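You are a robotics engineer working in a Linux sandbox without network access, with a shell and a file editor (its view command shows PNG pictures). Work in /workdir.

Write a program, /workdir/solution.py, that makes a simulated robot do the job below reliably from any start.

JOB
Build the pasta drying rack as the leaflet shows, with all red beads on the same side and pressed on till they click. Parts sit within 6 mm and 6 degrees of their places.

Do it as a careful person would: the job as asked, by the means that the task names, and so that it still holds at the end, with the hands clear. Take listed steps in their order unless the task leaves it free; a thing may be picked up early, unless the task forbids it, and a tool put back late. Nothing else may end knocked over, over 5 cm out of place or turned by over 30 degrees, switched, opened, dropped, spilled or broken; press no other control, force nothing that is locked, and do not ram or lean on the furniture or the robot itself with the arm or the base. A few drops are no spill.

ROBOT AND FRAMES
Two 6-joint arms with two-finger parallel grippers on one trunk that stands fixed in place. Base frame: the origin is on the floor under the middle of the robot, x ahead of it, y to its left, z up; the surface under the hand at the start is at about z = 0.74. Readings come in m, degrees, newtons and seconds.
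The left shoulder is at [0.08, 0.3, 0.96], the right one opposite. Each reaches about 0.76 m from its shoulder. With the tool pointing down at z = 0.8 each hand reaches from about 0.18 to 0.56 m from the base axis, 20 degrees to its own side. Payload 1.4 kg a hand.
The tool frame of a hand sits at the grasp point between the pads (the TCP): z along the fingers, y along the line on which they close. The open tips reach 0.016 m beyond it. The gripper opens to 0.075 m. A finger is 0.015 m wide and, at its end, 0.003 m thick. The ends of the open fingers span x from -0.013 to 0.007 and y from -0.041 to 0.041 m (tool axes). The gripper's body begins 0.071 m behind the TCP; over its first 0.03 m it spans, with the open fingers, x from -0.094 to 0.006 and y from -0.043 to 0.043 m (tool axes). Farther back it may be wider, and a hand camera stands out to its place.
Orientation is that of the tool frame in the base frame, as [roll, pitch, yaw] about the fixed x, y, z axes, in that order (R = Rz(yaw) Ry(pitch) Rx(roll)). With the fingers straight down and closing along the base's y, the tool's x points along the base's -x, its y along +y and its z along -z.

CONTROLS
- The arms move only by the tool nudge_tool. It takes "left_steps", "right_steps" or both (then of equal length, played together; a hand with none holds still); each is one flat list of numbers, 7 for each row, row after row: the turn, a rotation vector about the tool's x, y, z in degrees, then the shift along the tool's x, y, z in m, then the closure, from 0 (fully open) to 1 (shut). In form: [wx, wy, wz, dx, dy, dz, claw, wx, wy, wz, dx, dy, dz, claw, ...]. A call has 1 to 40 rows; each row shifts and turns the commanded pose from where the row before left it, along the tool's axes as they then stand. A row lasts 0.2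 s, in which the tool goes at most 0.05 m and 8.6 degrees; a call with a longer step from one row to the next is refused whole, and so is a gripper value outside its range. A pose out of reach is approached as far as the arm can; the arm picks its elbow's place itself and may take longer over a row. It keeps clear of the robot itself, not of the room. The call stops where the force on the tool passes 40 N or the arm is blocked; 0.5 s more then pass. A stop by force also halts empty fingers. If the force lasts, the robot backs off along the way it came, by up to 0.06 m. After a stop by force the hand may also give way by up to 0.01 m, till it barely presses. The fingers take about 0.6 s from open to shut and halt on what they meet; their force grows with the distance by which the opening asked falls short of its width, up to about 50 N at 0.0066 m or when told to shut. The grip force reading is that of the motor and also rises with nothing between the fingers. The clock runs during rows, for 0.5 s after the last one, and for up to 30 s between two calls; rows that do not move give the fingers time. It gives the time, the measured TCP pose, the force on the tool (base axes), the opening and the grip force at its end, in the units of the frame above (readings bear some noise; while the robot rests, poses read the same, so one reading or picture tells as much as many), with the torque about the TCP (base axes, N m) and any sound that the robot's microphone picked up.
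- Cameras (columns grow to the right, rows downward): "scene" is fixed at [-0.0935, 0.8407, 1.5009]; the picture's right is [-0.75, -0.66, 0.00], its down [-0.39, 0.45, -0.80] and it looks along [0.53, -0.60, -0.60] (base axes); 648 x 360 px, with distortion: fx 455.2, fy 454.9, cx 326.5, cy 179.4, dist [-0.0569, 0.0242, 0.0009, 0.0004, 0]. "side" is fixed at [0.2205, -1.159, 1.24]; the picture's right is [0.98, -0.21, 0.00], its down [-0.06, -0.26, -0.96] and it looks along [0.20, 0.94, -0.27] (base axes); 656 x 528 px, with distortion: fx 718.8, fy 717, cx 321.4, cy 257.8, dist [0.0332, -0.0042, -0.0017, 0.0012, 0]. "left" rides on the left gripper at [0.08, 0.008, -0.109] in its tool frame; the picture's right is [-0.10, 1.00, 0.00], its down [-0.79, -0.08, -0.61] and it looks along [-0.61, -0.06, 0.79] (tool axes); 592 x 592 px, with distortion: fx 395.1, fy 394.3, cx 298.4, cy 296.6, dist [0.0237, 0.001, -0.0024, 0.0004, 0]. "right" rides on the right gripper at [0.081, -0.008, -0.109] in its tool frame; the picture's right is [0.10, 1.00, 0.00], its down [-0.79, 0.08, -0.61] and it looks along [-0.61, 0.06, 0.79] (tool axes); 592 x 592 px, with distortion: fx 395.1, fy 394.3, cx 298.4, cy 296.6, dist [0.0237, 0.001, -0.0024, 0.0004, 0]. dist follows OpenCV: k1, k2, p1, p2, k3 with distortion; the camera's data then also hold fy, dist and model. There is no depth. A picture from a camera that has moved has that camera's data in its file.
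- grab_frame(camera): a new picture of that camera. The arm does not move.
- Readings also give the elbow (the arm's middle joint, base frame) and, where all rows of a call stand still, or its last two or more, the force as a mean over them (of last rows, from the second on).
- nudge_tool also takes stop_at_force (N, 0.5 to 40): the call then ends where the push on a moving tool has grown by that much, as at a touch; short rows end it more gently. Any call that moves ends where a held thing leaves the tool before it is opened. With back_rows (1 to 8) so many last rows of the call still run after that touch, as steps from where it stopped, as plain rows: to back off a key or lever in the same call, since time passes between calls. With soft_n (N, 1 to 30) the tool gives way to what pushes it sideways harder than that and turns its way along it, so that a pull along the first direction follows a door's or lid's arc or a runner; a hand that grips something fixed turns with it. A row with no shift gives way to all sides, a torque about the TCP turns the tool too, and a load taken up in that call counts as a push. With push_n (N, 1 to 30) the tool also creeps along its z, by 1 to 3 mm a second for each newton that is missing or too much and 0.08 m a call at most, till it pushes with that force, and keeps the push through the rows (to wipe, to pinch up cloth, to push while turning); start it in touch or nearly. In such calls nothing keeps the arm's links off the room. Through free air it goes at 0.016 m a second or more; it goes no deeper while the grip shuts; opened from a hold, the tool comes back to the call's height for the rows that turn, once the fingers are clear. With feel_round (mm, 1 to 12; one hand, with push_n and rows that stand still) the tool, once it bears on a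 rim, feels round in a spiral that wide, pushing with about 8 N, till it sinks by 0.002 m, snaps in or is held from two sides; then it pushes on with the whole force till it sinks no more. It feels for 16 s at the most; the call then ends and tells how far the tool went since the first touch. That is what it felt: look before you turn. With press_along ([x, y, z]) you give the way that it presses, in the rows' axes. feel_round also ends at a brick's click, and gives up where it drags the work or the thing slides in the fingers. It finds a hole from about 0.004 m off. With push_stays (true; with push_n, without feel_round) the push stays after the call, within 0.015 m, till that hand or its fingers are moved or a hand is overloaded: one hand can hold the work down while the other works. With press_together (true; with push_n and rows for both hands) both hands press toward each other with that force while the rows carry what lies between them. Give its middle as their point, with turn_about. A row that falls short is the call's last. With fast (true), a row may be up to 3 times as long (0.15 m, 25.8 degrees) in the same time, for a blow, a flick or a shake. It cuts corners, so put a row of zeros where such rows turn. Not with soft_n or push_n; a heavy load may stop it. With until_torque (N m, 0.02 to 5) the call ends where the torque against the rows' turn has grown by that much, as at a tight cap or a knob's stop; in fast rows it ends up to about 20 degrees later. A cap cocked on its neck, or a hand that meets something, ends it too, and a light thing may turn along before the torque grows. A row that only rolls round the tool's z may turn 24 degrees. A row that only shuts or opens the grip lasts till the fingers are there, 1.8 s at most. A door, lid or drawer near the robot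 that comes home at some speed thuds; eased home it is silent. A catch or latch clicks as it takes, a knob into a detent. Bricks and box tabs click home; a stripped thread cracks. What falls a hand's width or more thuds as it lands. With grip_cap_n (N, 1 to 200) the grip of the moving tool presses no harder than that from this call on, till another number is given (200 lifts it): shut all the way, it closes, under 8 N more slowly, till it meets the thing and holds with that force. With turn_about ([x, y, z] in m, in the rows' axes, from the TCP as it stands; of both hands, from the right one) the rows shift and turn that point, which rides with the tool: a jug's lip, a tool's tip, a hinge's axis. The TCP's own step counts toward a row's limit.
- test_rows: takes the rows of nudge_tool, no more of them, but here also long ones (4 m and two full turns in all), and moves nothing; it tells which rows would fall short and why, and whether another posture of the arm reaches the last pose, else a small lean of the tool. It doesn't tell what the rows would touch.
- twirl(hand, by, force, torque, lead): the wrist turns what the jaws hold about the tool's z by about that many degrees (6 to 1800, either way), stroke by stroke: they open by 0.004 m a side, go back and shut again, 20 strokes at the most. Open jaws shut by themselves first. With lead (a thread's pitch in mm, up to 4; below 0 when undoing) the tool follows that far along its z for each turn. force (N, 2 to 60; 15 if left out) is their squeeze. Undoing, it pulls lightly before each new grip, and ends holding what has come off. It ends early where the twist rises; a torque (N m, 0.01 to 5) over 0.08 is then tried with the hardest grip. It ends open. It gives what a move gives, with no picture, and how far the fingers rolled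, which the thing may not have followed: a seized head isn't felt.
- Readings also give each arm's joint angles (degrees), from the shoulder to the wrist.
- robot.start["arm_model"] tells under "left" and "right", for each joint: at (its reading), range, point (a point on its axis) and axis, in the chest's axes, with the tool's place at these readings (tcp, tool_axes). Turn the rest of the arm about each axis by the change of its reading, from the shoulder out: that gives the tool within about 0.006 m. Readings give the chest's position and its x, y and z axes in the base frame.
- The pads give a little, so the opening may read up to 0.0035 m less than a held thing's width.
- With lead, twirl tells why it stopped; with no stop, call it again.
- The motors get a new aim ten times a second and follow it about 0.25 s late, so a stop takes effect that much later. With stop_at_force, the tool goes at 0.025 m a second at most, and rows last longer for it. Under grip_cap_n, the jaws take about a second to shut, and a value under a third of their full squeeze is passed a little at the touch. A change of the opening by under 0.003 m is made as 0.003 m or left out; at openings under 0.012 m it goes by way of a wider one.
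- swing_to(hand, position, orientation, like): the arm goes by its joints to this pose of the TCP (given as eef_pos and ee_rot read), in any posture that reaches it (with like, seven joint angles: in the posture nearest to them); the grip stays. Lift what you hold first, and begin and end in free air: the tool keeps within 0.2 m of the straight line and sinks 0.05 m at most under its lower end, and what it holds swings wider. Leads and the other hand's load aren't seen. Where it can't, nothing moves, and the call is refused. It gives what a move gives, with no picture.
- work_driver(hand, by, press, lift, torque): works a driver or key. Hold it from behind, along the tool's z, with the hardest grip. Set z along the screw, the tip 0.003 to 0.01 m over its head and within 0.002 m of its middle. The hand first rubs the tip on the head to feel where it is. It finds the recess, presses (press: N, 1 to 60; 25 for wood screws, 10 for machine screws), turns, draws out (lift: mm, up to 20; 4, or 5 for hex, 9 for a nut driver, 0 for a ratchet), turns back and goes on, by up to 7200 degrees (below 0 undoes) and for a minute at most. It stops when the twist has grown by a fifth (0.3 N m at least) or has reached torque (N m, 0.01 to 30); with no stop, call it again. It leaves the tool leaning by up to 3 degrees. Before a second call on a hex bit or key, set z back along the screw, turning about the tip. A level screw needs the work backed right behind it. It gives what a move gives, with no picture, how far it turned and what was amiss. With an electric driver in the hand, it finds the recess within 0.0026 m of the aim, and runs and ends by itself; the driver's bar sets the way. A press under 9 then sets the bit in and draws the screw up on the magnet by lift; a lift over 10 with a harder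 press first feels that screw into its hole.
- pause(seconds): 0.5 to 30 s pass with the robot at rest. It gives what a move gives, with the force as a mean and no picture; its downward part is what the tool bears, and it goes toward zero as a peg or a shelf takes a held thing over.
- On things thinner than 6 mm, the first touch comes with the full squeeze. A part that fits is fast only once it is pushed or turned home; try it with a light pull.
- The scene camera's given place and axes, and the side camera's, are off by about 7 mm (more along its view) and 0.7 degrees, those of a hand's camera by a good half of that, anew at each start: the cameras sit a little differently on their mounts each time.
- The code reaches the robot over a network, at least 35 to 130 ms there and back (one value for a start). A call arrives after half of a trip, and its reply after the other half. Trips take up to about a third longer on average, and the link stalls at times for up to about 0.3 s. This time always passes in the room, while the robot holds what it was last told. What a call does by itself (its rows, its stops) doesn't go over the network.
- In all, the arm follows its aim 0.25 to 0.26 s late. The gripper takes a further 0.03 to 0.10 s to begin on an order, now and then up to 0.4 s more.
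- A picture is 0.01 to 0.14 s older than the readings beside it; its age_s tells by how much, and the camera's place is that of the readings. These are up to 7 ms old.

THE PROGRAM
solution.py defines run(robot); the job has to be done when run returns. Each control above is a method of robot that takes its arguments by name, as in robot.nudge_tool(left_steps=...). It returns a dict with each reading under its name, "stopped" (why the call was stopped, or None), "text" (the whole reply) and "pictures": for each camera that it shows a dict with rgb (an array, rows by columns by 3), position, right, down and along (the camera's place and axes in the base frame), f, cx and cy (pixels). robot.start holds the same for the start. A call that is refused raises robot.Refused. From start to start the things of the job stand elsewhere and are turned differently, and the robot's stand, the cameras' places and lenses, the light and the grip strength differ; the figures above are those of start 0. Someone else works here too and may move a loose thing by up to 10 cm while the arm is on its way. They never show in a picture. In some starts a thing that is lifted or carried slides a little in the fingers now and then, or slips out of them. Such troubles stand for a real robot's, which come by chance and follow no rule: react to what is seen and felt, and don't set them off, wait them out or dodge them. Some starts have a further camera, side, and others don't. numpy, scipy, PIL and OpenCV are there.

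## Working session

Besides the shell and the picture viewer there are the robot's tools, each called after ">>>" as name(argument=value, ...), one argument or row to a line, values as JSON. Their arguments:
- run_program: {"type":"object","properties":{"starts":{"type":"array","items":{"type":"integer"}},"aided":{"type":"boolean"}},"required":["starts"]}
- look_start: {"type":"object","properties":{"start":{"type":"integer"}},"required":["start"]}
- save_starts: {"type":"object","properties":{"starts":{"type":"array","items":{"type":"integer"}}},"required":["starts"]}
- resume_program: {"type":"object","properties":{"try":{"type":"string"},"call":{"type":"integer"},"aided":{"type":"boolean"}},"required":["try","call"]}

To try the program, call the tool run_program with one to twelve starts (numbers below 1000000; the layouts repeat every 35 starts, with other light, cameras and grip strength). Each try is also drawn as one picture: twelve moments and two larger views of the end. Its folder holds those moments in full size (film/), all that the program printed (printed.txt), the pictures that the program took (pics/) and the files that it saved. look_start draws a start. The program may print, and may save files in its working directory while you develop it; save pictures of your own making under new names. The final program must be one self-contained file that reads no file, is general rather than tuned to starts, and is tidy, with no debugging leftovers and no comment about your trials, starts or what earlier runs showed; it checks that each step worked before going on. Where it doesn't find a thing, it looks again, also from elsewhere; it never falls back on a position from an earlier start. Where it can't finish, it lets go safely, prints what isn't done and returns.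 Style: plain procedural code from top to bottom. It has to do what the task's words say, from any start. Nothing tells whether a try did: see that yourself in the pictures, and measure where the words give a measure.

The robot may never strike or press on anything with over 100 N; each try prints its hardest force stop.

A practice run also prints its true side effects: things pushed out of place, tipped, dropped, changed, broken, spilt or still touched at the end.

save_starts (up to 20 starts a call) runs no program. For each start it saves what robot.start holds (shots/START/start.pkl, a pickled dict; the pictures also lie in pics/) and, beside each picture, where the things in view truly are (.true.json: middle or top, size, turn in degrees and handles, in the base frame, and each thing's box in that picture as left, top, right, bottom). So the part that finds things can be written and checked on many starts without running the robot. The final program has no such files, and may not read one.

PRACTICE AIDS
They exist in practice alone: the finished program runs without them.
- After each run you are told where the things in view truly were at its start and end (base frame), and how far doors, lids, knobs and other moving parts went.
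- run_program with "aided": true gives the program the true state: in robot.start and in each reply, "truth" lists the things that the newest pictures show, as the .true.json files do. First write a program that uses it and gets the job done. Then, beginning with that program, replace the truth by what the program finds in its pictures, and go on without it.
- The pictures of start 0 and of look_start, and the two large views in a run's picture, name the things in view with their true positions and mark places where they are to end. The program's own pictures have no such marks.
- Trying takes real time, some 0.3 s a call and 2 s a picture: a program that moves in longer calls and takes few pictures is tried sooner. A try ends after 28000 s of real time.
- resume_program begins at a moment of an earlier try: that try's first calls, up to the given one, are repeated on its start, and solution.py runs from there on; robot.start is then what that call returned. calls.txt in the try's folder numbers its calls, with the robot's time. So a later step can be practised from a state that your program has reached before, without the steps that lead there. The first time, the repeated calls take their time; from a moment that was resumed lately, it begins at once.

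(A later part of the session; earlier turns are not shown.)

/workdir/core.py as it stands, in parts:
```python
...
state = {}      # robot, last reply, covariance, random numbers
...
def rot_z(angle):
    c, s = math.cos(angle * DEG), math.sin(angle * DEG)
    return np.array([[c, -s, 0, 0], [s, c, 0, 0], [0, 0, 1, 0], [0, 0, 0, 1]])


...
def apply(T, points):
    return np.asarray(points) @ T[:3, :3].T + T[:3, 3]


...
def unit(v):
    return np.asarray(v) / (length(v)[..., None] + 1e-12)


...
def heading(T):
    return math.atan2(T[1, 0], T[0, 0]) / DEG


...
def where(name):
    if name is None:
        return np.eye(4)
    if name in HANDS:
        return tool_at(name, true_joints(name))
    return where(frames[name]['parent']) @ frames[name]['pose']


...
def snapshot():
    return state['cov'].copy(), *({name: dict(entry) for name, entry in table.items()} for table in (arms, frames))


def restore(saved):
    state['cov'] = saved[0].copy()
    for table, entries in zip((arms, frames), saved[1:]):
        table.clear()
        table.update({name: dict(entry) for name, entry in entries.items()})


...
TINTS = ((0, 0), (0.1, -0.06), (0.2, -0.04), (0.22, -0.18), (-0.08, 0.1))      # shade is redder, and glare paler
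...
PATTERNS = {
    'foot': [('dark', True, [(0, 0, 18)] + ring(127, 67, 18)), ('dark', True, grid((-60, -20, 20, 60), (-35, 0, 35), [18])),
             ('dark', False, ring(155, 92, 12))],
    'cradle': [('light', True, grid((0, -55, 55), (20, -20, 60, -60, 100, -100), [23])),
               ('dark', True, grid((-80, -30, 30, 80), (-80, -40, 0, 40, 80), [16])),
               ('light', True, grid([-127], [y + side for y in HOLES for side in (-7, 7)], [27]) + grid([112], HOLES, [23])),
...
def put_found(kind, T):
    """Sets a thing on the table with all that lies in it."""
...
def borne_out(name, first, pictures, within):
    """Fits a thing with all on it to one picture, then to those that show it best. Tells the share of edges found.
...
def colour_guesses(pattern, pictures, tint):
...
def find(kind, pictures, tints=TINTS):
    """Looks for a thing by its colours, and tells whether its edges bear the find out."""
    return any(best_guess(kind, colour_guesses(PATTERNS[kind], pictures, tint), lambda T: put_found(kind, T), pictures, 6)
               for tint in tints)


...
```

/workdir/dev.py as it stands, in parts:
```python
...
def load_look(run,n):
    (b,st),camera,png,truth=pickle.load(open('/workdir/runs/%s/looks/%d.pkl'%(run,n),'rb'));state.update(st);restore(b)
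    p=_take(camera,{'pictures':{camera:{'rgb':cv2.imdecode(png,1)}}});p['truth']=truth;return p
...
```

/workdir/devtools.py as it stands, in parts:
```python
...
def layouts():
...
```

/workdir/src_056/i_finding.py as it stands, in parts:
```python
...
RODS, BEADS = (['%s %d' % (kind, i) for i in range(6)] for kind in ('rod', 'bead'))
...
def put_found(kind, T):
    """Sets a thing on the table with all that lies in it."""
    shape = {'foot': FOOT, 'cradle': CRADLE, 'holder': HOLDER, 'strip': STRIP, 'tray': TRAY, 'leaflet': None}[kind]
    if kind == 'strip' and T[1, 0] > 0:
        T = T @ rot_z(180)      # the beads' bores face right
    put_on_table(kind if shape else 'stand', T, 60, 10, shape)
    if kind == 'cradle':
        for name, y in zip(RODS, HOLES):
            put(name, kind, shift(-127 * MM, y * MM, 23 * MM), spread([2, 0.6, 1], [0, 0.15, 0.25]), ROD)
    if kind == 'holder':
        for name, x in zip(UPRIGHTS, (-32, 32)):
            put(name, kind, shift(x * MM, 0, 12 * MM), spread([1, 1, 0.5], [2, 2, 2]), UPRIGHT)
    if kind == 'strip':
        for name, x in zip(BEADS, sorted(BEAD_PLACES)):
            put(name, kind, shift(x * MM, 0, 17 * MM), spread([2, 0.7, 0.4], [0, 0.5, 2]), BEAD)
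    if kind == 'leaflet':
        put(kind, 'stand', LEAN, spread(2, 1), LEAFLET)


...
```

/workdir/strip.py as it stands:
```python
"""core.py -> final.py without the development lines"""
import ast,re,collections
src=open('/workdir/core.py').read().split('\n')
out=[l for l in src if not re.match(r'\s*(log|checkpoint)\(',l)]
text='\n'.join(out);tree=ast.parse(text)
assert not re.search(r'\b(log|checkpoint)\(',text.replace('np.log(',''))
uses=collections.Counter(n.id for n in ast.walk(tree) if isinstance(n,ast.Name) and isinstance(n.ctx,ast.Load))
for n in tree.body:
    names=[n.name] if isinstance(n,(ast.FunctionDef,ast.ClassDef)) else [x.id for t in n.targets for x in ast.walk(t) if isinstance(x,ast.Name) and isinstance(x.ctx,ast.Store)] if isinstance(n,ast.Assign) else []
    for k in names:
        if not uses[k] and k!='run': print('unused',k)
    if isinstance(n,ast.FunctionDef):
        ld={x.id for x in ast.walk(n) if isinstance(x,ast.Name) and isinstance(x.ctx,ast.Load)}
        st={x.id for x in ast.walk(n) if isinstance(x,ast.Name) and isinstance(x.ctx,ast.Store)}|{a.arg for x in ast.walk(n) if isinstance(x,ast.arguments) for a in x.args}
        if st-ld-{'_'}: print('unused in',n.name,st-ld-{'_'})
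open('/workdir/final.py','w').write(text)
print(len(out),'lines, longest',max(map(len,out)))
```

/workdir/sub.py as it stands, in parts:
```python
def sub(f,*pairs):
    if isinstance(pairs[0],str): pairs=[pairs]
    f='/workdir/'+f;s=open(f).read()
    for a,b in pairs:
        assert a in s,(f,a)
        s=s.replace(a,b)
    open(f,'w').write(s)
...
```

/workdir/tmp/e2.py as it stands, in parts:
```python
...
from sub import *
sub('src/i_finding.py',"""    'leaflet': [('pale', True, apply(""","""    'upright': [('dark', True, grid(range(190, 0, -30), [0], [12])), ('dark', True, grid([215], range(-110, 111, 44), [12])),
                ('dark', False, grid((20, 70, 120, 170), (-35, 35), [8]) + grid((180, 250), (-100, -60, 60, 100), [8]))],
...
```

```bash
cd /workdir && sed -n 1,76p src/d_shapes.py | grep -nE "^[A-Z_, ]+ =" ; cat > m056.py <<'E'
import numpy as np
D={179:"533 98|534 97|528 -7 538 203|633 90 594 92 553 94 514 95 473 97 433 96|600 221 638 219 439 224 479 226 559 222 520 223",
180:"591 115|590 117|589 220 593 10|651 112 691 114 611 111 571 110 531 109 491 111|609 240 688 242 489 239 569 239 649 241 528 237",
181:"556 74|556 74|574 178 539 -29|497 81 458 89 536 75 576 68 615 61 654 55|676 182 637 188 597 195 557 201 518 208 479 216",
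182:"598 95|600 96|610 199 587 -9|578 94 698 81 658 86 619 90 539 99 499 104|633 218 673 213 712 208 553 227 592 222 514 231",
183:"648 24|646 25|644 130 652 -81|709 23 748 24 668 21 629 20 588 19 548 17|744 152 704 151 664 150 624 149 583 148 543 145",
185:"562 118|561 117|565 222 559 13|662 111 622 112 582 113 542 114 502 117 462 114|466 243 626 241 666 240 586 242 546 243 506 245",
186:"563 146|563 145|565 250 561 42|663 141 623 143 583 144 543 145 503 146 462 148|586 272 626 271 666 270 546 274 506 275 465 276",
187:"510 -56|509 -54|524 47 495 -160|410 -44 450 -51 489 -57 528 -61 568 -67 608 -72|626 55 585 60 546 66 506 71 467 77 427 83",
188:"598 92|596 92|590 -11 607 197|698 83 658 86 619 89 578 93 538 96 499 99|589 221 629 217 708 211 548 224 509 227 669 214",
189:"584 3|584 4|578 -101 591 108|683 -6 644 -4 604 -1 564 1 524 4 484 7|611 127 652 124 692 122 571 129 492 136 532 132",
190:"550 -23|550 -23|560 81 539 -128|649 -38 609 -35 569 -29 529 -24 489 -20 449 -14|662 90 502 108 581 99 622 93 462 114 541 104"}
def check(D):
  for s,t in D.items():
    f,tr,u,r,b=[np.array(x.split(),float).reshape(-1,2) for x in t.split('|')]
    u=u[np.argsort(u[:,1])];a=(u[1]-u[0])/np.linalg.norm(u[1]-u[0]);R=np.array([a,[a[1],-a[0]]])
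    L=lambda p:(lambda q:q[np.argsort(q[:,1])])((p-f)@R.T)
    r,b=L(r),L(b)
    print(s,'tray %.1f'%np.linalg.norm(tr-f),'upr',((u-f)@a).round(1),'rod along',r[:,0].round().astype(int),'side max %.1f'%abs(r[:,1]-np.arange(-100,101,40)).max(),'bead-rod',(b[:,0]-r[:,0]).round().astype(int))
if __name__=='__main__': check(D)
E
python m056.py; cat src/p_beads.py
```

```text
46:SOCKET, SOCKET_TOP, PLATE_TOP = 105, 52, 18
47:HOLES, HOLE_HEIGHT, BAR_HALF = (-100, -60, -20, 20, 60, 100), 215, 8
48:ROD_TIP, HEAD_HALF, BEAD_HALF = 250, 10, 10.5
50:FOOT = [slab(0, 0, [(0, 134.3, 73.7), (16.8, 134.3, 73.7), (PLATE_TOP, 133.1, 72.5)])]
53:UPRIGHT = [block(0, 0, 7.8, 14.8, 0, 200.2), block(0, 0, BAR_HALF, 118, 200.2, 229.8)]
55:ROD = [turned([(-HEAD_HALF, 6.8), (-5.5, 11.4), (9.3, 11.4), (HEAD_HALF, 10.7)]),
57:BEAD = [turned([(-10.3, 7), (-5.6, 11.4), (9.9, 11.4), (BEAD_HALF, 10.8)]), rim(circle(10, 6.2), [1, 0, 0])]
58:TRAY = [dict(block(0, 0, 78, 55, 0, 18), edges=np.zeros((0, 13))),
61:HOLDER = [block(0, 0, 61.8, 59.7, 0, 11.5)] + [block(x, 0, 16.8, 23.6, 11.5, 36) for x in (-32, 32)]
62:CRADLE = [block(0, 0, 90.5, 120.5, 0, 4)] + [block(x, 0, 6, 120.5, 4, 20) for x in (-80, 80)]
63:STRIP = [block(0, 0, 160, 18, 0, 5)] + [block(0, y, 156, 2, 5, 8) for y in (-10, 10)]
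64:LEAFLET = [block(0.5, 0, 0.5, 209.5, 2, 301), dict(block(90, 0, 89, 209.5, 2, 200), edges=np.zeros((0, 13)))]
66:FINGER = ((16, -6, 3), (7, -11, 4), (0, -15, 6), (-10, -23, 9), (-20, -31, 13), (-30, -40, 16), (-40, -50, 20),
68:HAND_BODY = [block(-44, 0, 52, 46, -110, -67), block(-44, 0, 33, 33, -200, -110)]
69:FINGERS = {side: [solid([(x, side * y, z) for z, least, thick in levels for x in (least - 2, 8) for y in (-1, thick + 2)])
179 tray 1.4 upr [-105.1  105.1] rod along [-7 -4 -4 -3 -3 -3] side max 1.2 bead-rod [128 129 128 128 129 129]
180 tray 2.2 upr [-105.  105.] rod along [-2 -5 -5 -4 -4 -3] side max 0.1 bead-rod [128 128 129 129 129 128]
181 tray 0.0 upr [-104.4  105.5] rod along [-2 -3 -2 -3 -3 -2] side max 0.9 bead-rod [129 129 128 129 129 129]
182 tray 2.2 upr [-104.6  104.7] rod along [-2 -3 -3 -3 -2 -3] side max 1.4 bead-rod [128 129 129 129 128 128]
183 tray 2.2 upr [-105.1  106.1] rod along [-3 -3 -3 -4 -3 -4] side max 0.9 bead-rod [128 129 129 129 128 128]
185 tray 1.4 upr [-105.  104.] rod along [-7 -3 -5 -4 -4 -4] side max 0.2 bead-rod [129 128 129 129 129 129]
186 tray 1.0 upr [-104.  104.] rod along [ 0 -1 -1 -2 -2 -3] side max 1.0 bead-rod [128 129 129 128 128 129]
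187 tray 2.2 upr [-105.1  103.9] rod along [-2 -3 -4 -2 -3 -2] side max 1.5 bead-rod [128 129 129 128 128 128]
188 tray 2.0 upr [-103.3  105.4] rod along [-1 -1 -1 -1 -1 -1] side max 1.2 bead-rod [128 128 128 128 128 128]
189 tray 1.0 upr [-104.2  105.2] rod along [-2 -3 -3 -3 -3 -3] side max 0.6 bead-rod [129 128 128 128 128 128]
190 tray 0.0 upr [-105.6  104.5] rod along [-1 -3 -3 -4 -6 -5] side max 1.4 bead-rod [129 129 129 129 129 129]
# ---------------------------------------------------------------- the beads

MOUTH = shift(BEAD_HALF * MM, 0, 0)
BEAD_DEPTH = 12         # how far a bead goes onto its rod


def press_cost(hand, T, way):
    """How ill an arm presses this way with its tool at T: by how far it gives, and how near its limits it is commanded."""
    q = joints_for(hand, T)[0]
    command = tool_at(hand, q + screws(links(hand, q)).T @ np.r_[way, np.cross(T[:3, 3], way)] * 22 / STIFFNESS)
    return length((command - T)[:3, 3]) * 20 + 2 * math.exp(-max(joints_for(hand, command)[1], -20) / 5)


def bead_place(rod, depth=BEAD_DEPTH):
    """The bead's pose so many mm onto a rod."""
    return where(rod) @ TIP @ rot_z(180) @ shift((depth - BEAD_HALF) * MM, 0, 0)


def capping(rod, grip):
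    """Options for the left hand's spin about a rod, with a bead in this grip."""
    for spin in range(-30, 151, 10):
        poses = [bead_place(rod, depth) @ rot_x(spin) @ grip for depth in (4, -40)]
        yield press_cost('left', poses[0], -where(rod)[:3, 0]), 'left', poses, spin


def take_bead(rod):
    options, loose = [], [name for name in BEADS if frames[name]['parent'] not in RODS]
    for pitch, lean in itertools.product(range(10, 51, 5), range(-16, 17, 8)):
        sin, cos, depth = math.sin(pitch * DEG), math.cos(pitch * DEG), 6.3 - abs(lean) / 10      # the tips clear the rails
        grip = rot_x(lean) @ shift((3 - 16 * sin) * MM, 0, (16 * cos + 7 * sin - depth) * MM) @ rot_y(180 - pitch)
        for name, slope, (cost, hand, poses, _) in itertools.product(loose, (20, 55, 80), capping(rod, grip)):
            back = shift(*grip[:3, :3].T @ [-math.cos(slope * DEG), 0, math.sin(slope * DEG)] * 0.06)
            poses = [where(name) @ grip, where(name) @ grip @ back, raised(where(name), 0.015) @ grip] + poses
            options.append((cost + abs(lean) / 25 - where(name)[1, 3], hand, poses, (name, grip, back)))
    name, grip, back = choose(options, 0.033, ['strip'])
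    approach('left', name, grip, 0.033, spread([0.9, 1, 0.9], [2, 2, 1.5]), back)
    pinch('left', name, 0.023)
    clasp('left', name, grip, False)
    slide('left', raised(where('left'), 0.015), 0.004)
    watch(['left'], name)
    return name


def press_on(rod):
    """Presses bead and rod together in short pushes of growing force, till the bead clicks. The soft joints
    give the force: each arm is commanded as far beyond its place as that force would bend it."""
    axis, start = where(rod)[:3, 0], {hand: tool_at(hand, arms[hand]['q'], True) for hand in HANDS}
    outward = {'left': axis, 'right': -axis}
    ends = {hand: (inverse(where(hand)) @ where(rod) @ end)[:3, 3] for hand, end in zip(HANDS, (TIP, np.eye(4)))}

    def closer():
        return sum(outward[hand] @ (start[hand] - tool_at(hand, arms[hand]['q'], True))[:3, 3] for hand in HANDS)

    def command(hand, force):
        arms[hand]['load'] = ends[hand], outward[hand] * force
        return friction(hand, joints_for(hand, shift(*-outward[hand] * closer() / 2) @ start[hand], True)[0])[0]

    def press(forces):
        try:
            send({hand: [command(hand, force) for force in forces] for hand in HANDS}, fast=True)
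        finally:
            for hand in HANDS:
                bear(hand, None)

    state['heard'] = ''
    press(np.linspace(0, 7, 8))
    for force in range(12, 34, 3):
        try:
            press([8, 10, force, force, 10, 7, 7])
        except Failed:
            break
        if clicked() or closer() > 0.04:
            break
    log('press', clicked(), force, round(closer() / MM), *[(where(rod)[:3, :3].T @ (tool_at(hand, arms[hand]['q'], True) - start[hand])[:3, 3] / MM).round(1) for hand in HANDS])
    press(np.linspace(4, 0, 5))
    return clicked()


def clicked():
    return 'click' in state['heard'] or 'snap' in state['heard']


def check_bead(name, rod, pushed):
    loosen(name, 0.1 + 0.2 * pushed)
    shaken(0.3 + 0.7 * pushed)
    watch(HANDS[::-1], name, rod, *UPRIGHTS)


def hold_head(rod):
    """Takes the head of a rod in the rack, as nearly in line as the arm allows."""
    T = rod_place(frames[rod]['hole'], min(depth_of(rod), HOME - 4))
    options = [(press_cost('right', T @ grip, T[:3, 0]), 'right', [T @ grip, T @ grip @ BACK, T @ shift(-0.045, 0, 0) @ grip], grip)
               for grip in head_grips()]
    approach('right', rod, choose(options, 0.032, [rod]), 0.032, spread([1.5, 0.8, 1.5], [1.5, 3, 1.5]))
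    pinch('right', rod, 0.023)


def cap_rod(index):
    """Presses a bead onto a rod's tip, while the other hand holds the rod's head against it."""
    rod = rod_in(index)
    if index or in_hand(BEADS):
        push_rods_home()
    name = in_hand(BEADS) or take_bead(rod)
    spin = choose(capping(rod, inverse(frames[name]['pose'])), 0.033)

    def bead_at(depth):
        return bead_place(rod, depth) @ rot_x(spin)

    go('left', holding(name, bead_at(-35)), [holding(name, bead_at(0))])
    hold_head(rod)
    check_bead(name, rod, 1)
    arms['left']['way out'] = holding(name, bead_at(-35))
    enter('left', name, MOUTH, lambda: bead_at(BEAD_HALF), lambda pushed: check_bead(name, rod, pushed))
    if not press_on(rod):
        raise Failed('the %s does not click' % name)
    let_go('left', name, rod, 0.033, shift(*where(rod)[:3, 0] * 0.04) @ where('left'))
    put(name, rod, inverse(where(rod)) @ bead_place(rod), spread([1, 0.3, 0.3], [0, 0.5, 0.5]))
    set_fingers('right', 0.032)
    for hand in HANDS:
        withdraw(hand)


def fit_bead(index):
    """Caps a rod with a bead, and looks whether both sit where they belong."""
    rod = rod_in(index)
    if not bead_on(rod):
        cap_rod(index)
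    check_bead(bead_on(rod), rod, 1)
    log('bead', miss_of(bead_on(rod), bead_place(rod)).round(1), miss_of(rod, rod_place(index)).round(1))
    if length(miss_of(bead_on(rod), bead_place(rod))[:3]) > 6 or depth_of(rod) < HOME - 12:
        raise Failed('the %s does not sit at the crossbar' % bead_on(rod))
```

```bash
cd /workdir && cat > t31.py <<'E'
from dev import *
import glob,os,sys
core.log=lambda *a:None
runs=sorted({os.path.basename(os.path.dirname(os.path.dirname(f))) for f in glob.glob('runs/05*/looks/6.pkl')+glob.glob('runs/04*/looks/6.pkl')},reverse=True)
seen=set()
for run in runs:
    s=int(run.split('start')[1])
    if s in seen or not os.path.exists('runs/%s/looks/0.pkl'%run): continue
    seen.add(s)
    try:
        ns=[n for n in range(7) if os.path.exists('runs/%s/looks/%d.pkl'%(run,n))]
        P=[load_look(run,n) for n in ns]
        P[0]['lens']=state['lenses'][P[0]['camera'].split()[0]]
        if 'cradle' in frames: continue
        find('foot',P,TINTS[:1])
        G=colour_guesses(PATTERNS['cradle'],P,TINTS[0]);before=snapshot();out=[]
        for w,p,T in G[:3]:
            m={}
            for turn in(0,180):
                restore(before);U=T@rot_z(turn);put_found('cradle',U);m[U[0,0]>0]=borne_out('cradle',p,P,6)
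            out.append('%s %.2f/%.2f'%('+' if T[0,0]>0 else '-',m[True],m[False]))
        print(run,*out,flush=True)
    except Exception as e: print(run,'err',repr(e)[:80])
    if len(seen)>=45: break
E
timeout 560 python t31.py
```

```text
057_start178 - 0.89/0.79 + 0.90/0.78
055_start173 + 0.91/0.81 - 0.91/0.82
055_start170 + 0.84/0.74
055_start169 + 0.84/0.74 - 0.83/0.75 - 0.10/0.25
051_start164 + 0.82/0.64 + 0.81/0.73 + 0.00/0.15
051_start163 + 0.82/0.75 + 0.86/0.69
051_start162 + 0.88/0.78
051_start161 + 0.89/0.75 + 0.92/0.78
051_start160 + 0.90/0.80 + 0.91/0.78 + 0.90/0.00
051_start159 + 0.81/0.72 + 0.79/0.71
051_start157 + 0.85/0.65 + 0.84/0.77
051_start156 + 0.86/0.76 - 0.86/0.76
051_start155 + 0.85/0.76 + 0.86/0.75
051_start154 + 0.89/0.77
051_start153 + 0.81/0.74 - 0.82/0.73 + 0.83/0.76
051_start152 + 0.87/0.80 + 0.89/0.80
049_start151 + 0.92/0.82 + 0.92/0.83 + 0.92/0.83
049_start150 + 0.89/0.81 + 0.88/0.79 + 0.06/0.80
049_start148 + 0.87/0.71 + 0.87/0.72
049_start147 + 0.88/0.80 + 0.88/0.80 + 0.88/0.80
049_start146 + 0.82/0.71 + 0.83/0.09
049_start145 + 0.83/0.76 + 0.86/0.27 + 0.81/0.75
049_start144 + 0.91/0.81 + 0.91/0.79 - 0.91/0.81
049_start143 + 0.87/0.78 + 0.88/0.79
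049_start142 + 0.91/0.83 + 0.92/0.82
049_start141 + 0.85/0.78 + 0.85/0.79
049_start140 + 0.88/0.76 + 0.90/0.70 + 0.90/0.79
048_start117 + 0.85/0.72 + 0.84/0.71
048_start115 + 0.88/0.76 + 0.88/0.78 - 0.88/0.77
048_start114 + 0.87/0.79 + 0.89/0.81
048_start113 + 0.75/0.64 + 0.74/0.00 + 0.73/0.55
048_start112 + 0.81/0.74 + 0.84/0.72 + 0.80/0.00
048_start110 + 0.86/0.78 + 0.88/0.80 + 0.86/0.77
048_start109 + 0.86/0.76 + 0.85/0.76 + 0.86/0.77
048_start108 + 0.78/0.71
048_start107 + 0.90/0.82 + 0.91/0.78 + 0.91/0.83
048_start106 + 0.88/0.81 + 0.89/0.81
048_start102 + 0.89/0.79 + 0.89/0.80
048_start101 + 0.84/0.71 + 0.84/0.75
044_start98 + 0.89/0.77 + 0.90/0.78 + 0.90/0.00
044_start67 + 0.89/0.78 + 0.90/0.80
044_start64 + 0.87/0.78 + 0.87/0.77 + 0.73/0.00
044_start60 + 0.82/0.72
044_start56 + 0.87/0.79 + 0.86/0.75
044_start52 + 0.85/0.73 - 0.84/0.75
```

```bash
cd /workdir && python - <<'E'
from sub import sub
sub('src/i_finding.py',"""    if kind == 'strip' and T[1, 0] > 0:
        T = T @ rot_z(180)      # the beads' bores face right
""","""    if kind == 'strip' and T[1, 0] > 0 or kind == 'cradle' and T[:2, 0] @ T[:2, 3] < 0:
        T = T @ rot_z(180)      # the beads' bores face right, and the rods' heads face the robot
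""")
E
./build.sh && cat > t32.py <<'E'
from dev import *
core.log=lambda *a:None
A=[]
for s in layouts():
    T=where('cradle');A.append((s%35,round(heading(T)),round(math.degrees(math.acos(unit(T[:2,0])@unit(T[:2,3]))))))
print(A)
run='057_start178';P=[load_look(run,n) for n in range(7)];P[0]['lens']=state['lenses'][P[0]['camera'].split()[0]]
find('foot',P,TINTS[:1]);print(find('cradle',P,TINTS[:1]),where('cradle')[:3,3].round(3),heading(where('cradle')),[apply(where(n),[.12,0,0]).round(3).tolist() for n in RODS[::5]])
E
python t32.py
```

```text
[(0, -9, 16), (1, -12, 19), (2, 17, 41), (3, -1, 29), (4, -2, 22), (5, -16, 7), (6, 16, 48), (7, -22, 1), (8, 12, 41), (10, -2, 18), (11, -5, 14), (12, 6, 47), (13, -2, 22), (14, -12, 19), (15, -25, 13), (16, 5, 38), (17, 1, 36), (19, 11, 37), (20, 2, 28), (21, -21, 13), (22, 21, 55), (23, -26, 2), (24, -10, 18), (25, -4, 30), (26, 19, 46), (27, 12, 34), (28, 10, 36), (29, -7, 9), (30, -46, 14), (31, 9, 40), (32, -14, 15), (33, 8, 37), (9, 2, 30), (18, -17, 8)]Traceback (most recent call last):
  File "/workdir/t32.py", line 7, in <module>
    run='057_start178';P=[load_look(run,n) for n in range(7)];P[0]['lens']=state['lenses'][P[0]['camera'].split()[0]]
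                          ~~~~~~~~~^^^^^^^
  File "/workdir/dev.py", line 49, in load_look
    (b,st),camera,png,truth=pickle.load(open('/workdir/runs/%s/looks/%d.pkl'%(run,n),'rb'));state.update(st);restore(b)
                                        ~~~~^^^^^^^^^^^^^^^^^^^^^^^^^^^^^^^^^^^^^^^^^^^^^^
FileNotFoundError: [Errno 2] No such file or directory: '/workdir/runs/057_start178/looks/1.pkl'
```

```bash
cd /workdir && cat > t32.py <<'E'
from dev import *
core.log=lambda *a:None
run='057_start178';P=[load_look(run,n) for n in range(7) if os.path.exists('runs/%s/looks/%d.pkl'%(run,n))];P[0]['lens']=state['lenses'][P[0]['camera'].split()[0]]
find('foot',P,TINTS[:1]);print(find('cradle',P,TINTS[:1]),where('cradle')[:3,3].round(3),heading(where('cradle')),[apply(where(n),[.12,0,0]).round(3).tolist() for n in RODS[::5]])
E
python t32.py && python strip.py && cp final.py solution.py && cp final.py final_058.py && rm -rf src_058 && cp -r src src_058 && diff final_056.py solution.py; python -c "import solution"
```

```text
True [ 0.5  -0.3   0.74] -1.3677100686481534 [[0.492, -0.396, 0.763], [0.497, -0.196, 0.763]]
2430 lines, longest 138
1116,1117c1116,1117
<     if kind == 'strip' and T[1, 0] > 0:
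<         T = T @ rot_z(180)      # the beads' bores face right
---
>     if kind == 'strip' and T[1, 0] > 0 or kind == 'cradle' and T[:2, 0] @ T[:2, 3] < 0:
>         T = T @ rot_z(180)      # the beads' bores face right, and the rods' heads face the robot
```

>>> run_program(
  starts=[178,191,192,194,195,196,197,198,199,200,201,202],
  aided=false,
)

```text
start 178: the program ran to its end; ended at 2156 s after 871 calls; force stops 0; side effects: none; picture: runs/058_start178/film.png
truly, at the start (base frame, m): pasta rack foot middle [0.563, 0.044, 0.766], turned -96.0 degrees; flour tray middle [0.511, 0.496, 0.749], turned 32.0 degrees; rack upright middle [0.565, 0.327, 0.867], turned -60.0 degrees; rack upright middle [0.597, 0.272, 0.867], turned -60.0 degrees; drying rod middle [0.498, -0.193, 0.763], turned -91.0 degrees; drying rod middle [0.497, -0.233, 0.763], turned -91.0 degrees; drying rod middle [0.496, -0.273, 0.763], turned -91.0 degrees; drying rod middle [0.495, -0.313, 0.763], turned -91.0 degrees; drying rod middle [0.495, -0.353, 0.763], turned -91.0 degrees; drying rod middle [0.494, -0.393, 0.763], turned -91.0 degrees; end bead middle [0.412, 0.268, 0.757], turned 172.0 degrees; end bead middle [0.405, 0.214, 0.757], turned 172.0 degrees; end bead middle [0.398, 0.161, 0.757], turned 172.0 degrees; end bead middle [0.391, 0.107, 0.757], turned 172.0 degrees; end bead middle [0.384, 0.054, 0.757], turned 172.0 degrees; end bead middle [0.378, 0.0, 0.757], turned -7.0 degrees
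truly, at the end (base frame, m): pasta rack foot middle [0.564, 0.044, 0.766], turned -96.0 degrees; flour tray middle [0.565, 0.044, 0.767], turned -96.0 degrees; rack upright middle [0.553, -0.061, 0.873], turned -97.0 degrees; rack upright middle [0.574, 0.148, 0.873], turned -96.0 degrees; drying rod middle [0.662, 0.029, 0.972], turned -6.0 degrees; drying rod middle [0.623, 0.034, 0.972], turned -6.0 degrees; drying rod middle [0.583, 0.039, 0.972], turned -6.0 degrees; drying rod middle [0.543, 0.041, 0.972], turned -6.0 degrees; drying rod middle [0.504, 0.048, 0.972], turned -6.0 degrees; drying rod middle [0.464, 0.053, 0.972], turned -6.0 degrees; end bead middle [0.596, 0.167, 0.972], turned 174.0 degrees; end bead middle [0.637, 0.162, 0.972], turned 174.0 degrees; end bead middle [0.675, 0.157, 0.972], turned 174.0 degrees; end bead middle [0.557, 0.169, 0.972], turned 174.0 degrees; end bead middle [0.477, 0.181, 0.972], turned 174.0 degrees; end bead middle [0.518, 0.176, 0.972], turned 174.0 degrees
The rack is built.

start 191: the simulator could not run this start; take another

start 192: the program ran to its end; ended at 2556 s after 978 calls; force stops 0; side effects: none; picture: runs/058_start192/film.png
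truly, at the start (base frame, m): pasta rack foot middle [0.515, -0.069, 0.766], turned -85.0 degrees; flour tray middle [0.463, 0.421, 0.749], turned 55.0 degrees; rack upright middle [0.57, 0.214, 0.867], turned -101.0 degrees; rack upright middle [0.558, 0.152, 0.867], turned -101.0 degrees; drying rod middle [0.549, -0.288, 0.763], turned -89.0 degrees; drying rod middle [0.55, -0.328, 0.763], turned -89.0 degrees; drying rod middle [0.55, -0.368, 0.763], turned -89.0 degrees; drying rod middle [0.551, -0.408, 0.763], turned -89.0 degrees; drying rod middle [0.552, -0.448, 0.763], turned -89.0 degrees; drying rod middle [0.553, -0.488, 0.763], turned -89.0 degrees; end bead middle [0.376, 0.145, 0.757], turned 169.0 degrees; end bead middle [0.367, 0.092, 0.757], turned 169.0 degrees; end bead middle [0.357, 0.039, 0.757], turned 169.0 degrees; end bead middle [0.347, -0.014, 0.757], turned 169.0 degrees; end bead middle [0.338, -0.067, 0.757], turned 169.0 degrees; end bead middle [0.329, -0.12, 0.757], turned -10.0 degrees
truly, at the end (base frame, m): pasta rack foot middle [0.539, -0.054, 0.766], turned -96.0 degrees; flour tray middle [0.538, -0.053, 0.767], turned -96.0 degrees; rack upright middle [0.55, 0.05, 0.873], turned -96.0 degrees; rack upright middle [0.527, -0.158, 0.873], turned -97.0 degrees; drying rod middle [0.637, -0.069, 0.972], turned -6.0 degrees; drying rod middle [0.599, -0.065, 0.972], turned -6.0 degrees; drying rod middle [0.558, -0.061, 0.972], turned -6.0 degrees; drying rod middle [0.518, -0.056, 0.972], turned -6.0 degrees; drying rod middle [0.479, -0.05, 0.972], turned -6.0 degrees; drying rod middle [0.439, -0.045, 0.972], turned -6.0 degrees; end bead middle [0.613, 0.063, 0.972], turned 174.0 degrees; end bead middle [0.651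, 0.058, 0.972], turned 174.0 degrees; end bead middle [0.572, 0.067, 0.972], turned 174.0 degrees; end bead middle [0.453, 0.083, 0.972], turned 174.0 degrees; end bead middle [0.532, 0.072, 0.972], turned 174.0 degrees; end bead middle [0.492, 0.078, 0.972], turned 174.0 degrees
Trying again, as the rod 2 is stuck.
Trying again, as the rod 0 is stuck.
The rack is built.

start 194: the program ran to its end; ended at 2391 s after 939 calls; force stops 0; side effects: none; picture: runs/058_start194/film.png
truly, at the start (base frame, m): pasta rack foot middle [0.587, -0.001, 0.766], turned 173.0 degrees; flour tray middle [0.521, 0.509, 0.749], turned 87.0 degrees; rack upright middle [0.573, 0.36, 0.867], turned -89.0 degrees; rack upright middle [0.574, 0.296, 0.867], turned -89.0 degrees; drying rod middle [0.573, -0.199, 0.763], turned -79.0 degrees; drying rod middle [0.58, -0.239, 0.763], turned -79.0 degrees; drying rod middle [0.587, -0.278, 0.763], turned -79.0 degrees; drying rod middle [0.595, -0.317, 0.763], turned -79.0 degrees; drying rod middle [0.602, -0.357, 0.763], turned -79.0 degrees; drying rod middle [0.61, -0.396, 0.763], turned -79.0 degrees; end bead middle [0.37, 0.202, 0.757], turned 176.0 degrees; end bead middle [0.367, 0.148, 0.757], turned 176.0 degrees; end bead middle [0.364, 0.094, 0.757], turned 176.0 degrees; end bead middle [0.361, 0.041, 0.757], turned 176.0 degrees; end bead middle [0.358, -0.013, 0.757], turned 176.0 degrees; end bead middle [0.357, -0.067, 0.757], turned -3.0 degrees
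truly, at the end (base frame, m): pasta rack foot middle [0.566, 0.034, 0.766], turned -100.0 degrees; flour tray middle [0.565, 0.035, 0.767], turned 80.0 degrees; rack upright middle [0.548, -0.069, 0.873], turned -101.0 degrees; rack upright middle [0.584, 0.136, 0.873], turned -99.0 degrees; drying rod middle [0.664, 0.012, 0.972], turned -10.0 degrees; drying rod middle [0.625, 0.019, 0.972], turned -10.0 degrees; drying rod middle [0.586, 0.026, 0.972], turned -10.0 degrees; drying rod middle [0.546, 0.033, 0.972], turned -10.0 degrees; drying rod middle [0.506, 0.041, 0.972], turned -10.0 degrees; drying rod middle [0.467, 0.049, 0.972], turned -10.0 degrees; end bead middle [0.647, 0.146, 0.972], turned 170.0 degrees; end bead middle [0.687, 0.138, 0.972], turned 170.0 degrees; end bead middle [0.608, 0.152, 0.972], turned 170.0 degrees; end bead middle [0.568, 0.159, 0.972], turned 170.0 degrees; end bead middle [0.528, 0.167, 0.972], turned 170.0 degrees; end bead middle [0.489, 0.176, 0.972], turned 170.0 degrees
Trying again, as the foot is not seen where it should be.
The rack is built.

start 195: the program ran to its end; ended at 2380 s after 928 calls; force stops 0; side effects: none; picture: runs/058_start195/film.png
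truly, at the start (base frame, m): pasta rack foot middle [0.591, 0.06, 0.766], turned 88.0 degrees; flour tray middle [0.49, 0.554, 0.749], turned 116.0 degrees; rack upright middle [0.548, 0.344, 0.867], turned -99.0 degrees; rack upright middle [0.538, 0.281, 0.867], turned -99.0 degrees; drying rod middle [0.497, -0.146, 0.763], turned -88.0 degrees; drying rod middle [0.498, -0.186, 0.763], turned -88.0 degrees; drying rod middle [0.5, -0.226, 0.763], turned -88.0 degrees; drying rod middle [0.501, -0.266, 0.763], turned -88.0 degrees; drying rod middle [0.503, -0.306, 0.763], turned -88.0 degrees; drying rod middle [0.504, -0.346, 0.763], turned -88.0 degrees; end bead middle [0.428, 0.212, 0.757], turned 176.0 degrees; end bead middle [0.425, 0.158, 0.757], turned 176.0 degrees; end bead middle [0.421, 0.104, 0.757], turned 176.0 degrees; end bead middle [0.418, 0.05, 0.757], turned 176.0 degrees; end bead middle [0.414, -0.004, 0.757], turned 176.0 degrees; end bead middle [0.412, -0.057, 0.757], turned -3.0 degrees
truly, at the end (base frame, m): pasta rack foot middle [0.591, 0.06, 0.766], turned 88.0 degrees; flour tray middle [0.589, 0.061, 0.767], turned 88.0 degrees; rack upright middle [0.587, -0.044, 0.873], turned -92.0 degrees; rack upright middle [0.594, 0.165, 0.873], turned -90.0 degrees; drying rod middle [0.691, 0.055, 0.972], turned -2.0 degrees; drying rod middle [0.651, 0.056, 0.972], turned -2.0 degrees; drying rod middle [0.611, 0.057, 0.972], turned -2.0 degrees; drying rod middle [0.57, 0.058, 0.972], turned -2.0 degrees; drying rod middle [0.53, 0.06, 0.972], turned -2.0 degrees; drying rod middle [0.491, 0.063, 0.972], turned -2.0 degrees; end bead middle [0.655, 0.184, 0.972], turned 178.0 degrees; end bead middle [0.695, 0.183, 0.972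], turned 178.0 degrees; end bead middle [0.534, 0.188, 0.972], turned 178.0 degrees; end bead middle [0.615, 0.185, 0.972], turned 178.0 degrees; end bead middle [0.574, 0.187, 0.972], turned 178.0 degrees; end bead middle [0.495, 0.191, 0.972], turned 178.0 degrees
The rack is built.

start 196: the program ran to its end; ended at 891 s after 288 calls; force stops 0; side effects: none; picture: runs/058_start196/film.png
truly, at the start (base frame, m): pasta rack foot middle [0.506, -0.007, 0.766], turned -93.0 degrees; flour tray middle [0.399, 0.435, 0.749], turned -95.0 degrees; rack upright middle [0.555, 0.282, 0.867], turned -93.0 degrees; rack upright middle [0.552, 0.218, 0.867], turned -93.0 degrees; drying rod middle [0.545, -0.251, 0.763], turned -111.0 degrees; drying rod middle [0.53, -0.288, 0.763], turned -111.0 degrees; drying rod middle [0.516, -0.326, 0.763], turned -111.0 degrees; drying rod middle [0.502, -0.363, 0.763], turned -111.0 degrees; drying rod middle [0.488, -0.401, 0.763], turned -111.0 degrees; drying rod middle [0.473, -0.438, 0.763], turned -111.0 degrees; end bead middle [0.311, 0.099, 0.757], turned -174.0 degrees; end bead middle [0.317, 0.045, 0.757], turned -174.0 degrees; end bead middle [0.322, -0.008, 0.757], turned -174.0 degrees; end bead middle [0.328, -0.062, 0.757], turned -174.0 degrees; end bead middle [0.334, -0.116, 0.757], turned -174.0 degrees; end bead middle [0.341, -0.169, 0.757], turned 7.0 degrees
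truly, at the end (base frame, m): pasta rack foot middle [0.559, 0.015, 0.766], turned -91.0 degrees; flour tray middle [0.578, 0.043, 0.767], turned 178.0 degrees; rack upright middle [0.561, 0.12, 0.873], turned -91.0 degrees; rack upright middle [0.556, -0.09, 0.873], turned -91.0 degrees; drying rod middle [0.545, -0.251, 0.763], turned -111.0 degrees; drying rod middle [0.53, -0.288, 0.763], turned -111.0 degrees; drying rod middle [0.516, -0.326, 0.763], turned -111.0 degrees; drying rod middle [0.502, -0.363, 0.763], turned -111.0 degrees; drying rod middle [0.488, -0.401, 0.763], turned -111.0 degrees; drying rod middle [0.473, -0.438, 0.763], turned -111.0 degrees; end bead middle [0.311, 0.099, 0.757], turned -174.0 degrees; end bead middle [0.317, 0.045, 0.757], turned -174.0 degrees; end bead middle [0.322, -0.008, 0.757], turned -174.0 degrees; end bead middle [0.328, -0.062, 0.757], turned -174.0 degrees; end bead middle [0.334, -0.116, 0.757], turned -174.0 degrees; end bead middle [0.341, -0.169, 0.757], turned 7.0 degrees
Trying again, as not found: tray.
Trying again, as the arm was stopped: right hand out of reach, approached as far as the arm can.
Trying again, as the tray is not seen where it should be.
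Trying again, as the tray is not seen where it should be.
Trying again, as the tray is not seen where it should be.
Trying again, as the tray is not seen where it should be.
Trying again, as the tray is not seen where it should be.
Trying again, as the tray is not seen where it should be.
Trying again, as the tray is not seen where it should be.
Stopped: the tray is not seen where it should be. Not done: tray, rod 1, rod 2, rod 3, rod 4, rod 5, rod 6, bead 1, bead 2, bead 3, bead 4, bead 5, bead 6, last look at the tray, clearing the left hand, clearing the right hand.

start 197: the simulator could not run this start; take another

start 198: the program ran to its end; ended at 2864 s after 1017 calls; force stops 0; side effects: none; picture: runs/058_start198/film.png
truly, at the start (base frame, m): pasta rack foot middle [0.59, 0.041, 0.766], turned -1.0 degrees; flour tray middle [0.56, 0.604, 0.749], turned 135.0 degrees; rack upright middle [0.591, 0.379, 0.867], turned -59.0 degrees; rack upright middle [0.623, 0.324, 0.867], turned -59.0 degrees; drying rod middle [0.579, -0.146, 0.763], turned -116.0 degrees; drying rod middle [0.562, -0.182, 0.763], turned -116.0 degrees; drying rod middle [0.545, -0.218, 0.763], turned -116.0 degrees; drying rod middle [0.527, -0.254, 0.763], turned -116.0 degrees; drying rod middle [0.51, -0.29, 0.763], turned -116.0 degrees; drying rod middle [0.493, -0.326, 0.763], turned -116.0 degrees; end bead middle [0.41, 0.34, 0.757], turned 177.0 degrees; end bead middle [0.408, 0.286, 0.757], turned 177.0 degrees; end bead middle [0.406, 0.232, 0.757], turned 177.0 degrees; end bead middle [0.403, 0.178, 0.757], turned 177.0 degrees; end bead middle [0.401, 0.124, 0.757], turned 177.0 degrees; end bead middle [0.4, 0.07, 0.757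], turned -2.0 degrees
truly, at the end (base frame, m): pasta rack foot middle [0.59, 0.098, 0.766], turned 83.0 degrees; flour tray middle [0.591, 0.098, 0.767], turned 82.0 degrees; rack upright middle [0.577, -0.006, 0.873], turned -98.0 degrees; rack upright middle [0.604, 0.201, 0.873], turned -97.0 degrees; drying rod middle [0.491, 0.11, 0.972], turned -7.0 degrees; drying rod middle [0.65, 0.086, 0.972], turned -8.0 degrees; drying rod middle [0.689, 0.08, 0.972], turned -7.0 degrees; drying rod middle [0.61, 0.091, 0.972], turned -8.0 degrees; drying rod middle [0.57, 0.095, 0.972], turned -7.0 degrees; drying rod middle [0.531, 0.1, 0.972], turned -7.0 degrees; end bead middle [0.507, 0.237, 0.972], turned 173.0 degrees; end bead middle [0.667, 0.213, 0.972], turned 172.0 degrees; end bead middle [0.705, 0.207, 0.972], turned 173.0 degrees; end bead middle [0.547, 0.228, 0.972], turned 173.0 degrees; end bead middle [0.627, 0.218, 0.972], turned 172.0 degrees; end bead middle [0.586, 0.223, 0.972], turned 173.0 degrees
Trying again, as the upright 1 is not seen where it should be.
Trying again, as the rod 5 is stuck.
The rack is built.

start 199: the simulator could not run this start; take another

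start 200: the program ran to its end; ended at 2709 s after 1047 calls; force stops 0; side effects: none; picture: runs/058_start200/film.png
truly, at the start (base frame, m): pasta rack foot middle [0.51, 0.058, 0.766], turned -80.0 degrees; flour tray middle [0.376, 0.552, 0.749], turned -127.0 degrees; rack upright middle [0.423, 0.323, 0.867], turned -91.0 degrees; rack upright middle [0.422, 0.259, 0.867], turned -91.0 degrees; drying rod middle [0.439, -0.195, 0.763], turned -94.0 degrees; drying rod middle [0.437, -0.235, 0.763], turned -94.0 degrees; drying rod middle [0.434, -0.275, 0.763], turned -94.0 degrees; drying rod middle [0.432, -0.315, 0.763], turned -94.0 degrees; drying rod middle [0.429, -0.354, 0.763], turned -94.0 degrees; drying rod middle [0.427, -0.394, 0.763], turned -94.0 degrees; end bead middle [0.347, 0.177, 0.757], turned 173.0 degrees; end bead middle [0.341, 0.123, 0.757], turned 173.0 degrees; end bead middle [0.335, 0.07, 0.757], turned 173.0 degrees; end bead middle [0.328, 0.016, 0.757], turned 173.0 degrees; end bead middle [0.322, -0.038, 0.757], turned 173.0 degrees; end bead middle [0.317, -0.092, 0.757], turned -6.0 degrees
truly, at the end (base frame, m): pasta rack foot middle [0.539, 0.046, 0.766], turned -93.0 degrees; flour tray middle [0.54, 0.046, 0.767], turned 87.0 degrees; rack upright middle [0.545, 0.151, 0.873], turned -93.0 degrees; rack upright middle [0.534, -0.058, 0.873], turned -94.0 degrees; drying rod middle [0.639, 0.037, 0.972], turned -3.0 degrees; drying rod middle [0.599, 0.039, 0.972], turned -3.0 degrees; drying rod middle [0.559, 0.042, 0.972], turned -3.0 degrees; drying rod middle [0.519, 0.046, 0.972], turned -3.0 degrees; drying rod middle [0.479, 0.048, 0.972], turned -3.0 degrees; drying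 rod middle [0.439, 0.051, 0.972], turned -3.0 degrees; end bead middle [0.646, 0.165, 0.972], turned 177.0 degrees; end bead middle [0.527, 0.174, 0.972], turned 176.0 degrees; end bead middle [0.446, 0.18, 0.972], turned 177.0 degrees; end bead middle [0.607, 0.168, 0.972], turned 177.0 degrees; end bead middle [0.487, 0.177, 0.972], turned 177.0 degrees; end bead middle [0.567, 0.17, 0.972], turned 176.0 degrees
The rack is built.

start 201: the program ran to its end; ended at 2316 s after 903 calls; force stops 0; side effects: none; picture: runs/058_start201/film.png
truly, at the start (base frame, m): pasta rack foot middle [0.535, 0.07, 0.766], turned -99.0 degrees; flour tray middle [0.455, 0.516, 0.749], turned 112.0 degrees; rack upright middle [0.558, 0.335, 0.867], turned -99.0 degrees; rack upright middle [0.548, 0.272, 0.867], turned -99.0 degrees; drying rod middle [0.528, -0.192, 0.763], turned -71.0 degrees; drying rod middle [0.542, -0.23, 0.763], turned -71.0 degrees; drying rod middle [0.555, -0.268, 0.763], turned -71.0 degrees; drying rod middle [0.568, -0.306, 0.763], turned -71.0 degrees; drying rod middle [0.581, -0.343, 0.763], turned -71.0 degrees; drying rod middle [0.594, -0.381, 0.763], turned -71.0 degrees; end bead middle [0.354, 0.197, 0.757], turned -179.0 degrees; end bead middle [0.355, 0.143, 0.757], turned -179.0 degrees; end bead middle [0.357, 0.089, 0.757], turned -179.0 degrees; end bead middle [0.358, 0.035, 0.757], turned -179.0 degrees; end bead middle [0.359, -0.019, 0.757], turned -179.0 degrees; end bead middle [0.362, -0.073, 0.757], turned 2.0 degrees
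truly, at the end (base frame, m): pasta rack foot middle [0.572, 0.058, 0.766], turned -91.0 degrees; flour tray middle [0.573, 0.06, 0.767], turned -91.0 degrees; rack upright middle [0.57, -0.047, 0.873], turned -93.0 degrees; rack upright middle [0.574, 0.163, 0.873], turned -92.0 degrees; drying rod middle [0.672, 0.051, 0.972], turned -1.0 degrees; drying rod middle [0.633, 0.052, 0.972], turned -1.0 degrees; drying rod middle [0.593, 0.053, 0.972], turned -1.0 degrees; drying rod middle [0.513, 0.057, 0.972], turned -1.0 degrees; drying rod middle [0.552, 0.056, 0.972], turned -1.0 degrees; drying rod middle [0.472, 0.06, 0.972], turned -1.0 degrees; end bead middle [0.675, 0.179, 0.972], turned 179.0 degrees; end bead middle [0.635, 0.18, 0.972], turned 179.0 degrees; end bead middle [0.515, 0.185, 0.972], turned 179.0 degrees; end bead middle [0.595, 0.181, 0.972], turned 179.0 degrees; end bead middle [0.555, 0.184, 0.972], turned 179.0 degrees; end bead middle [0.475, 0.188, 0.972], turned 179.0 degrees
The rack is built.

start 202: the simulator could not run this start; take another
```

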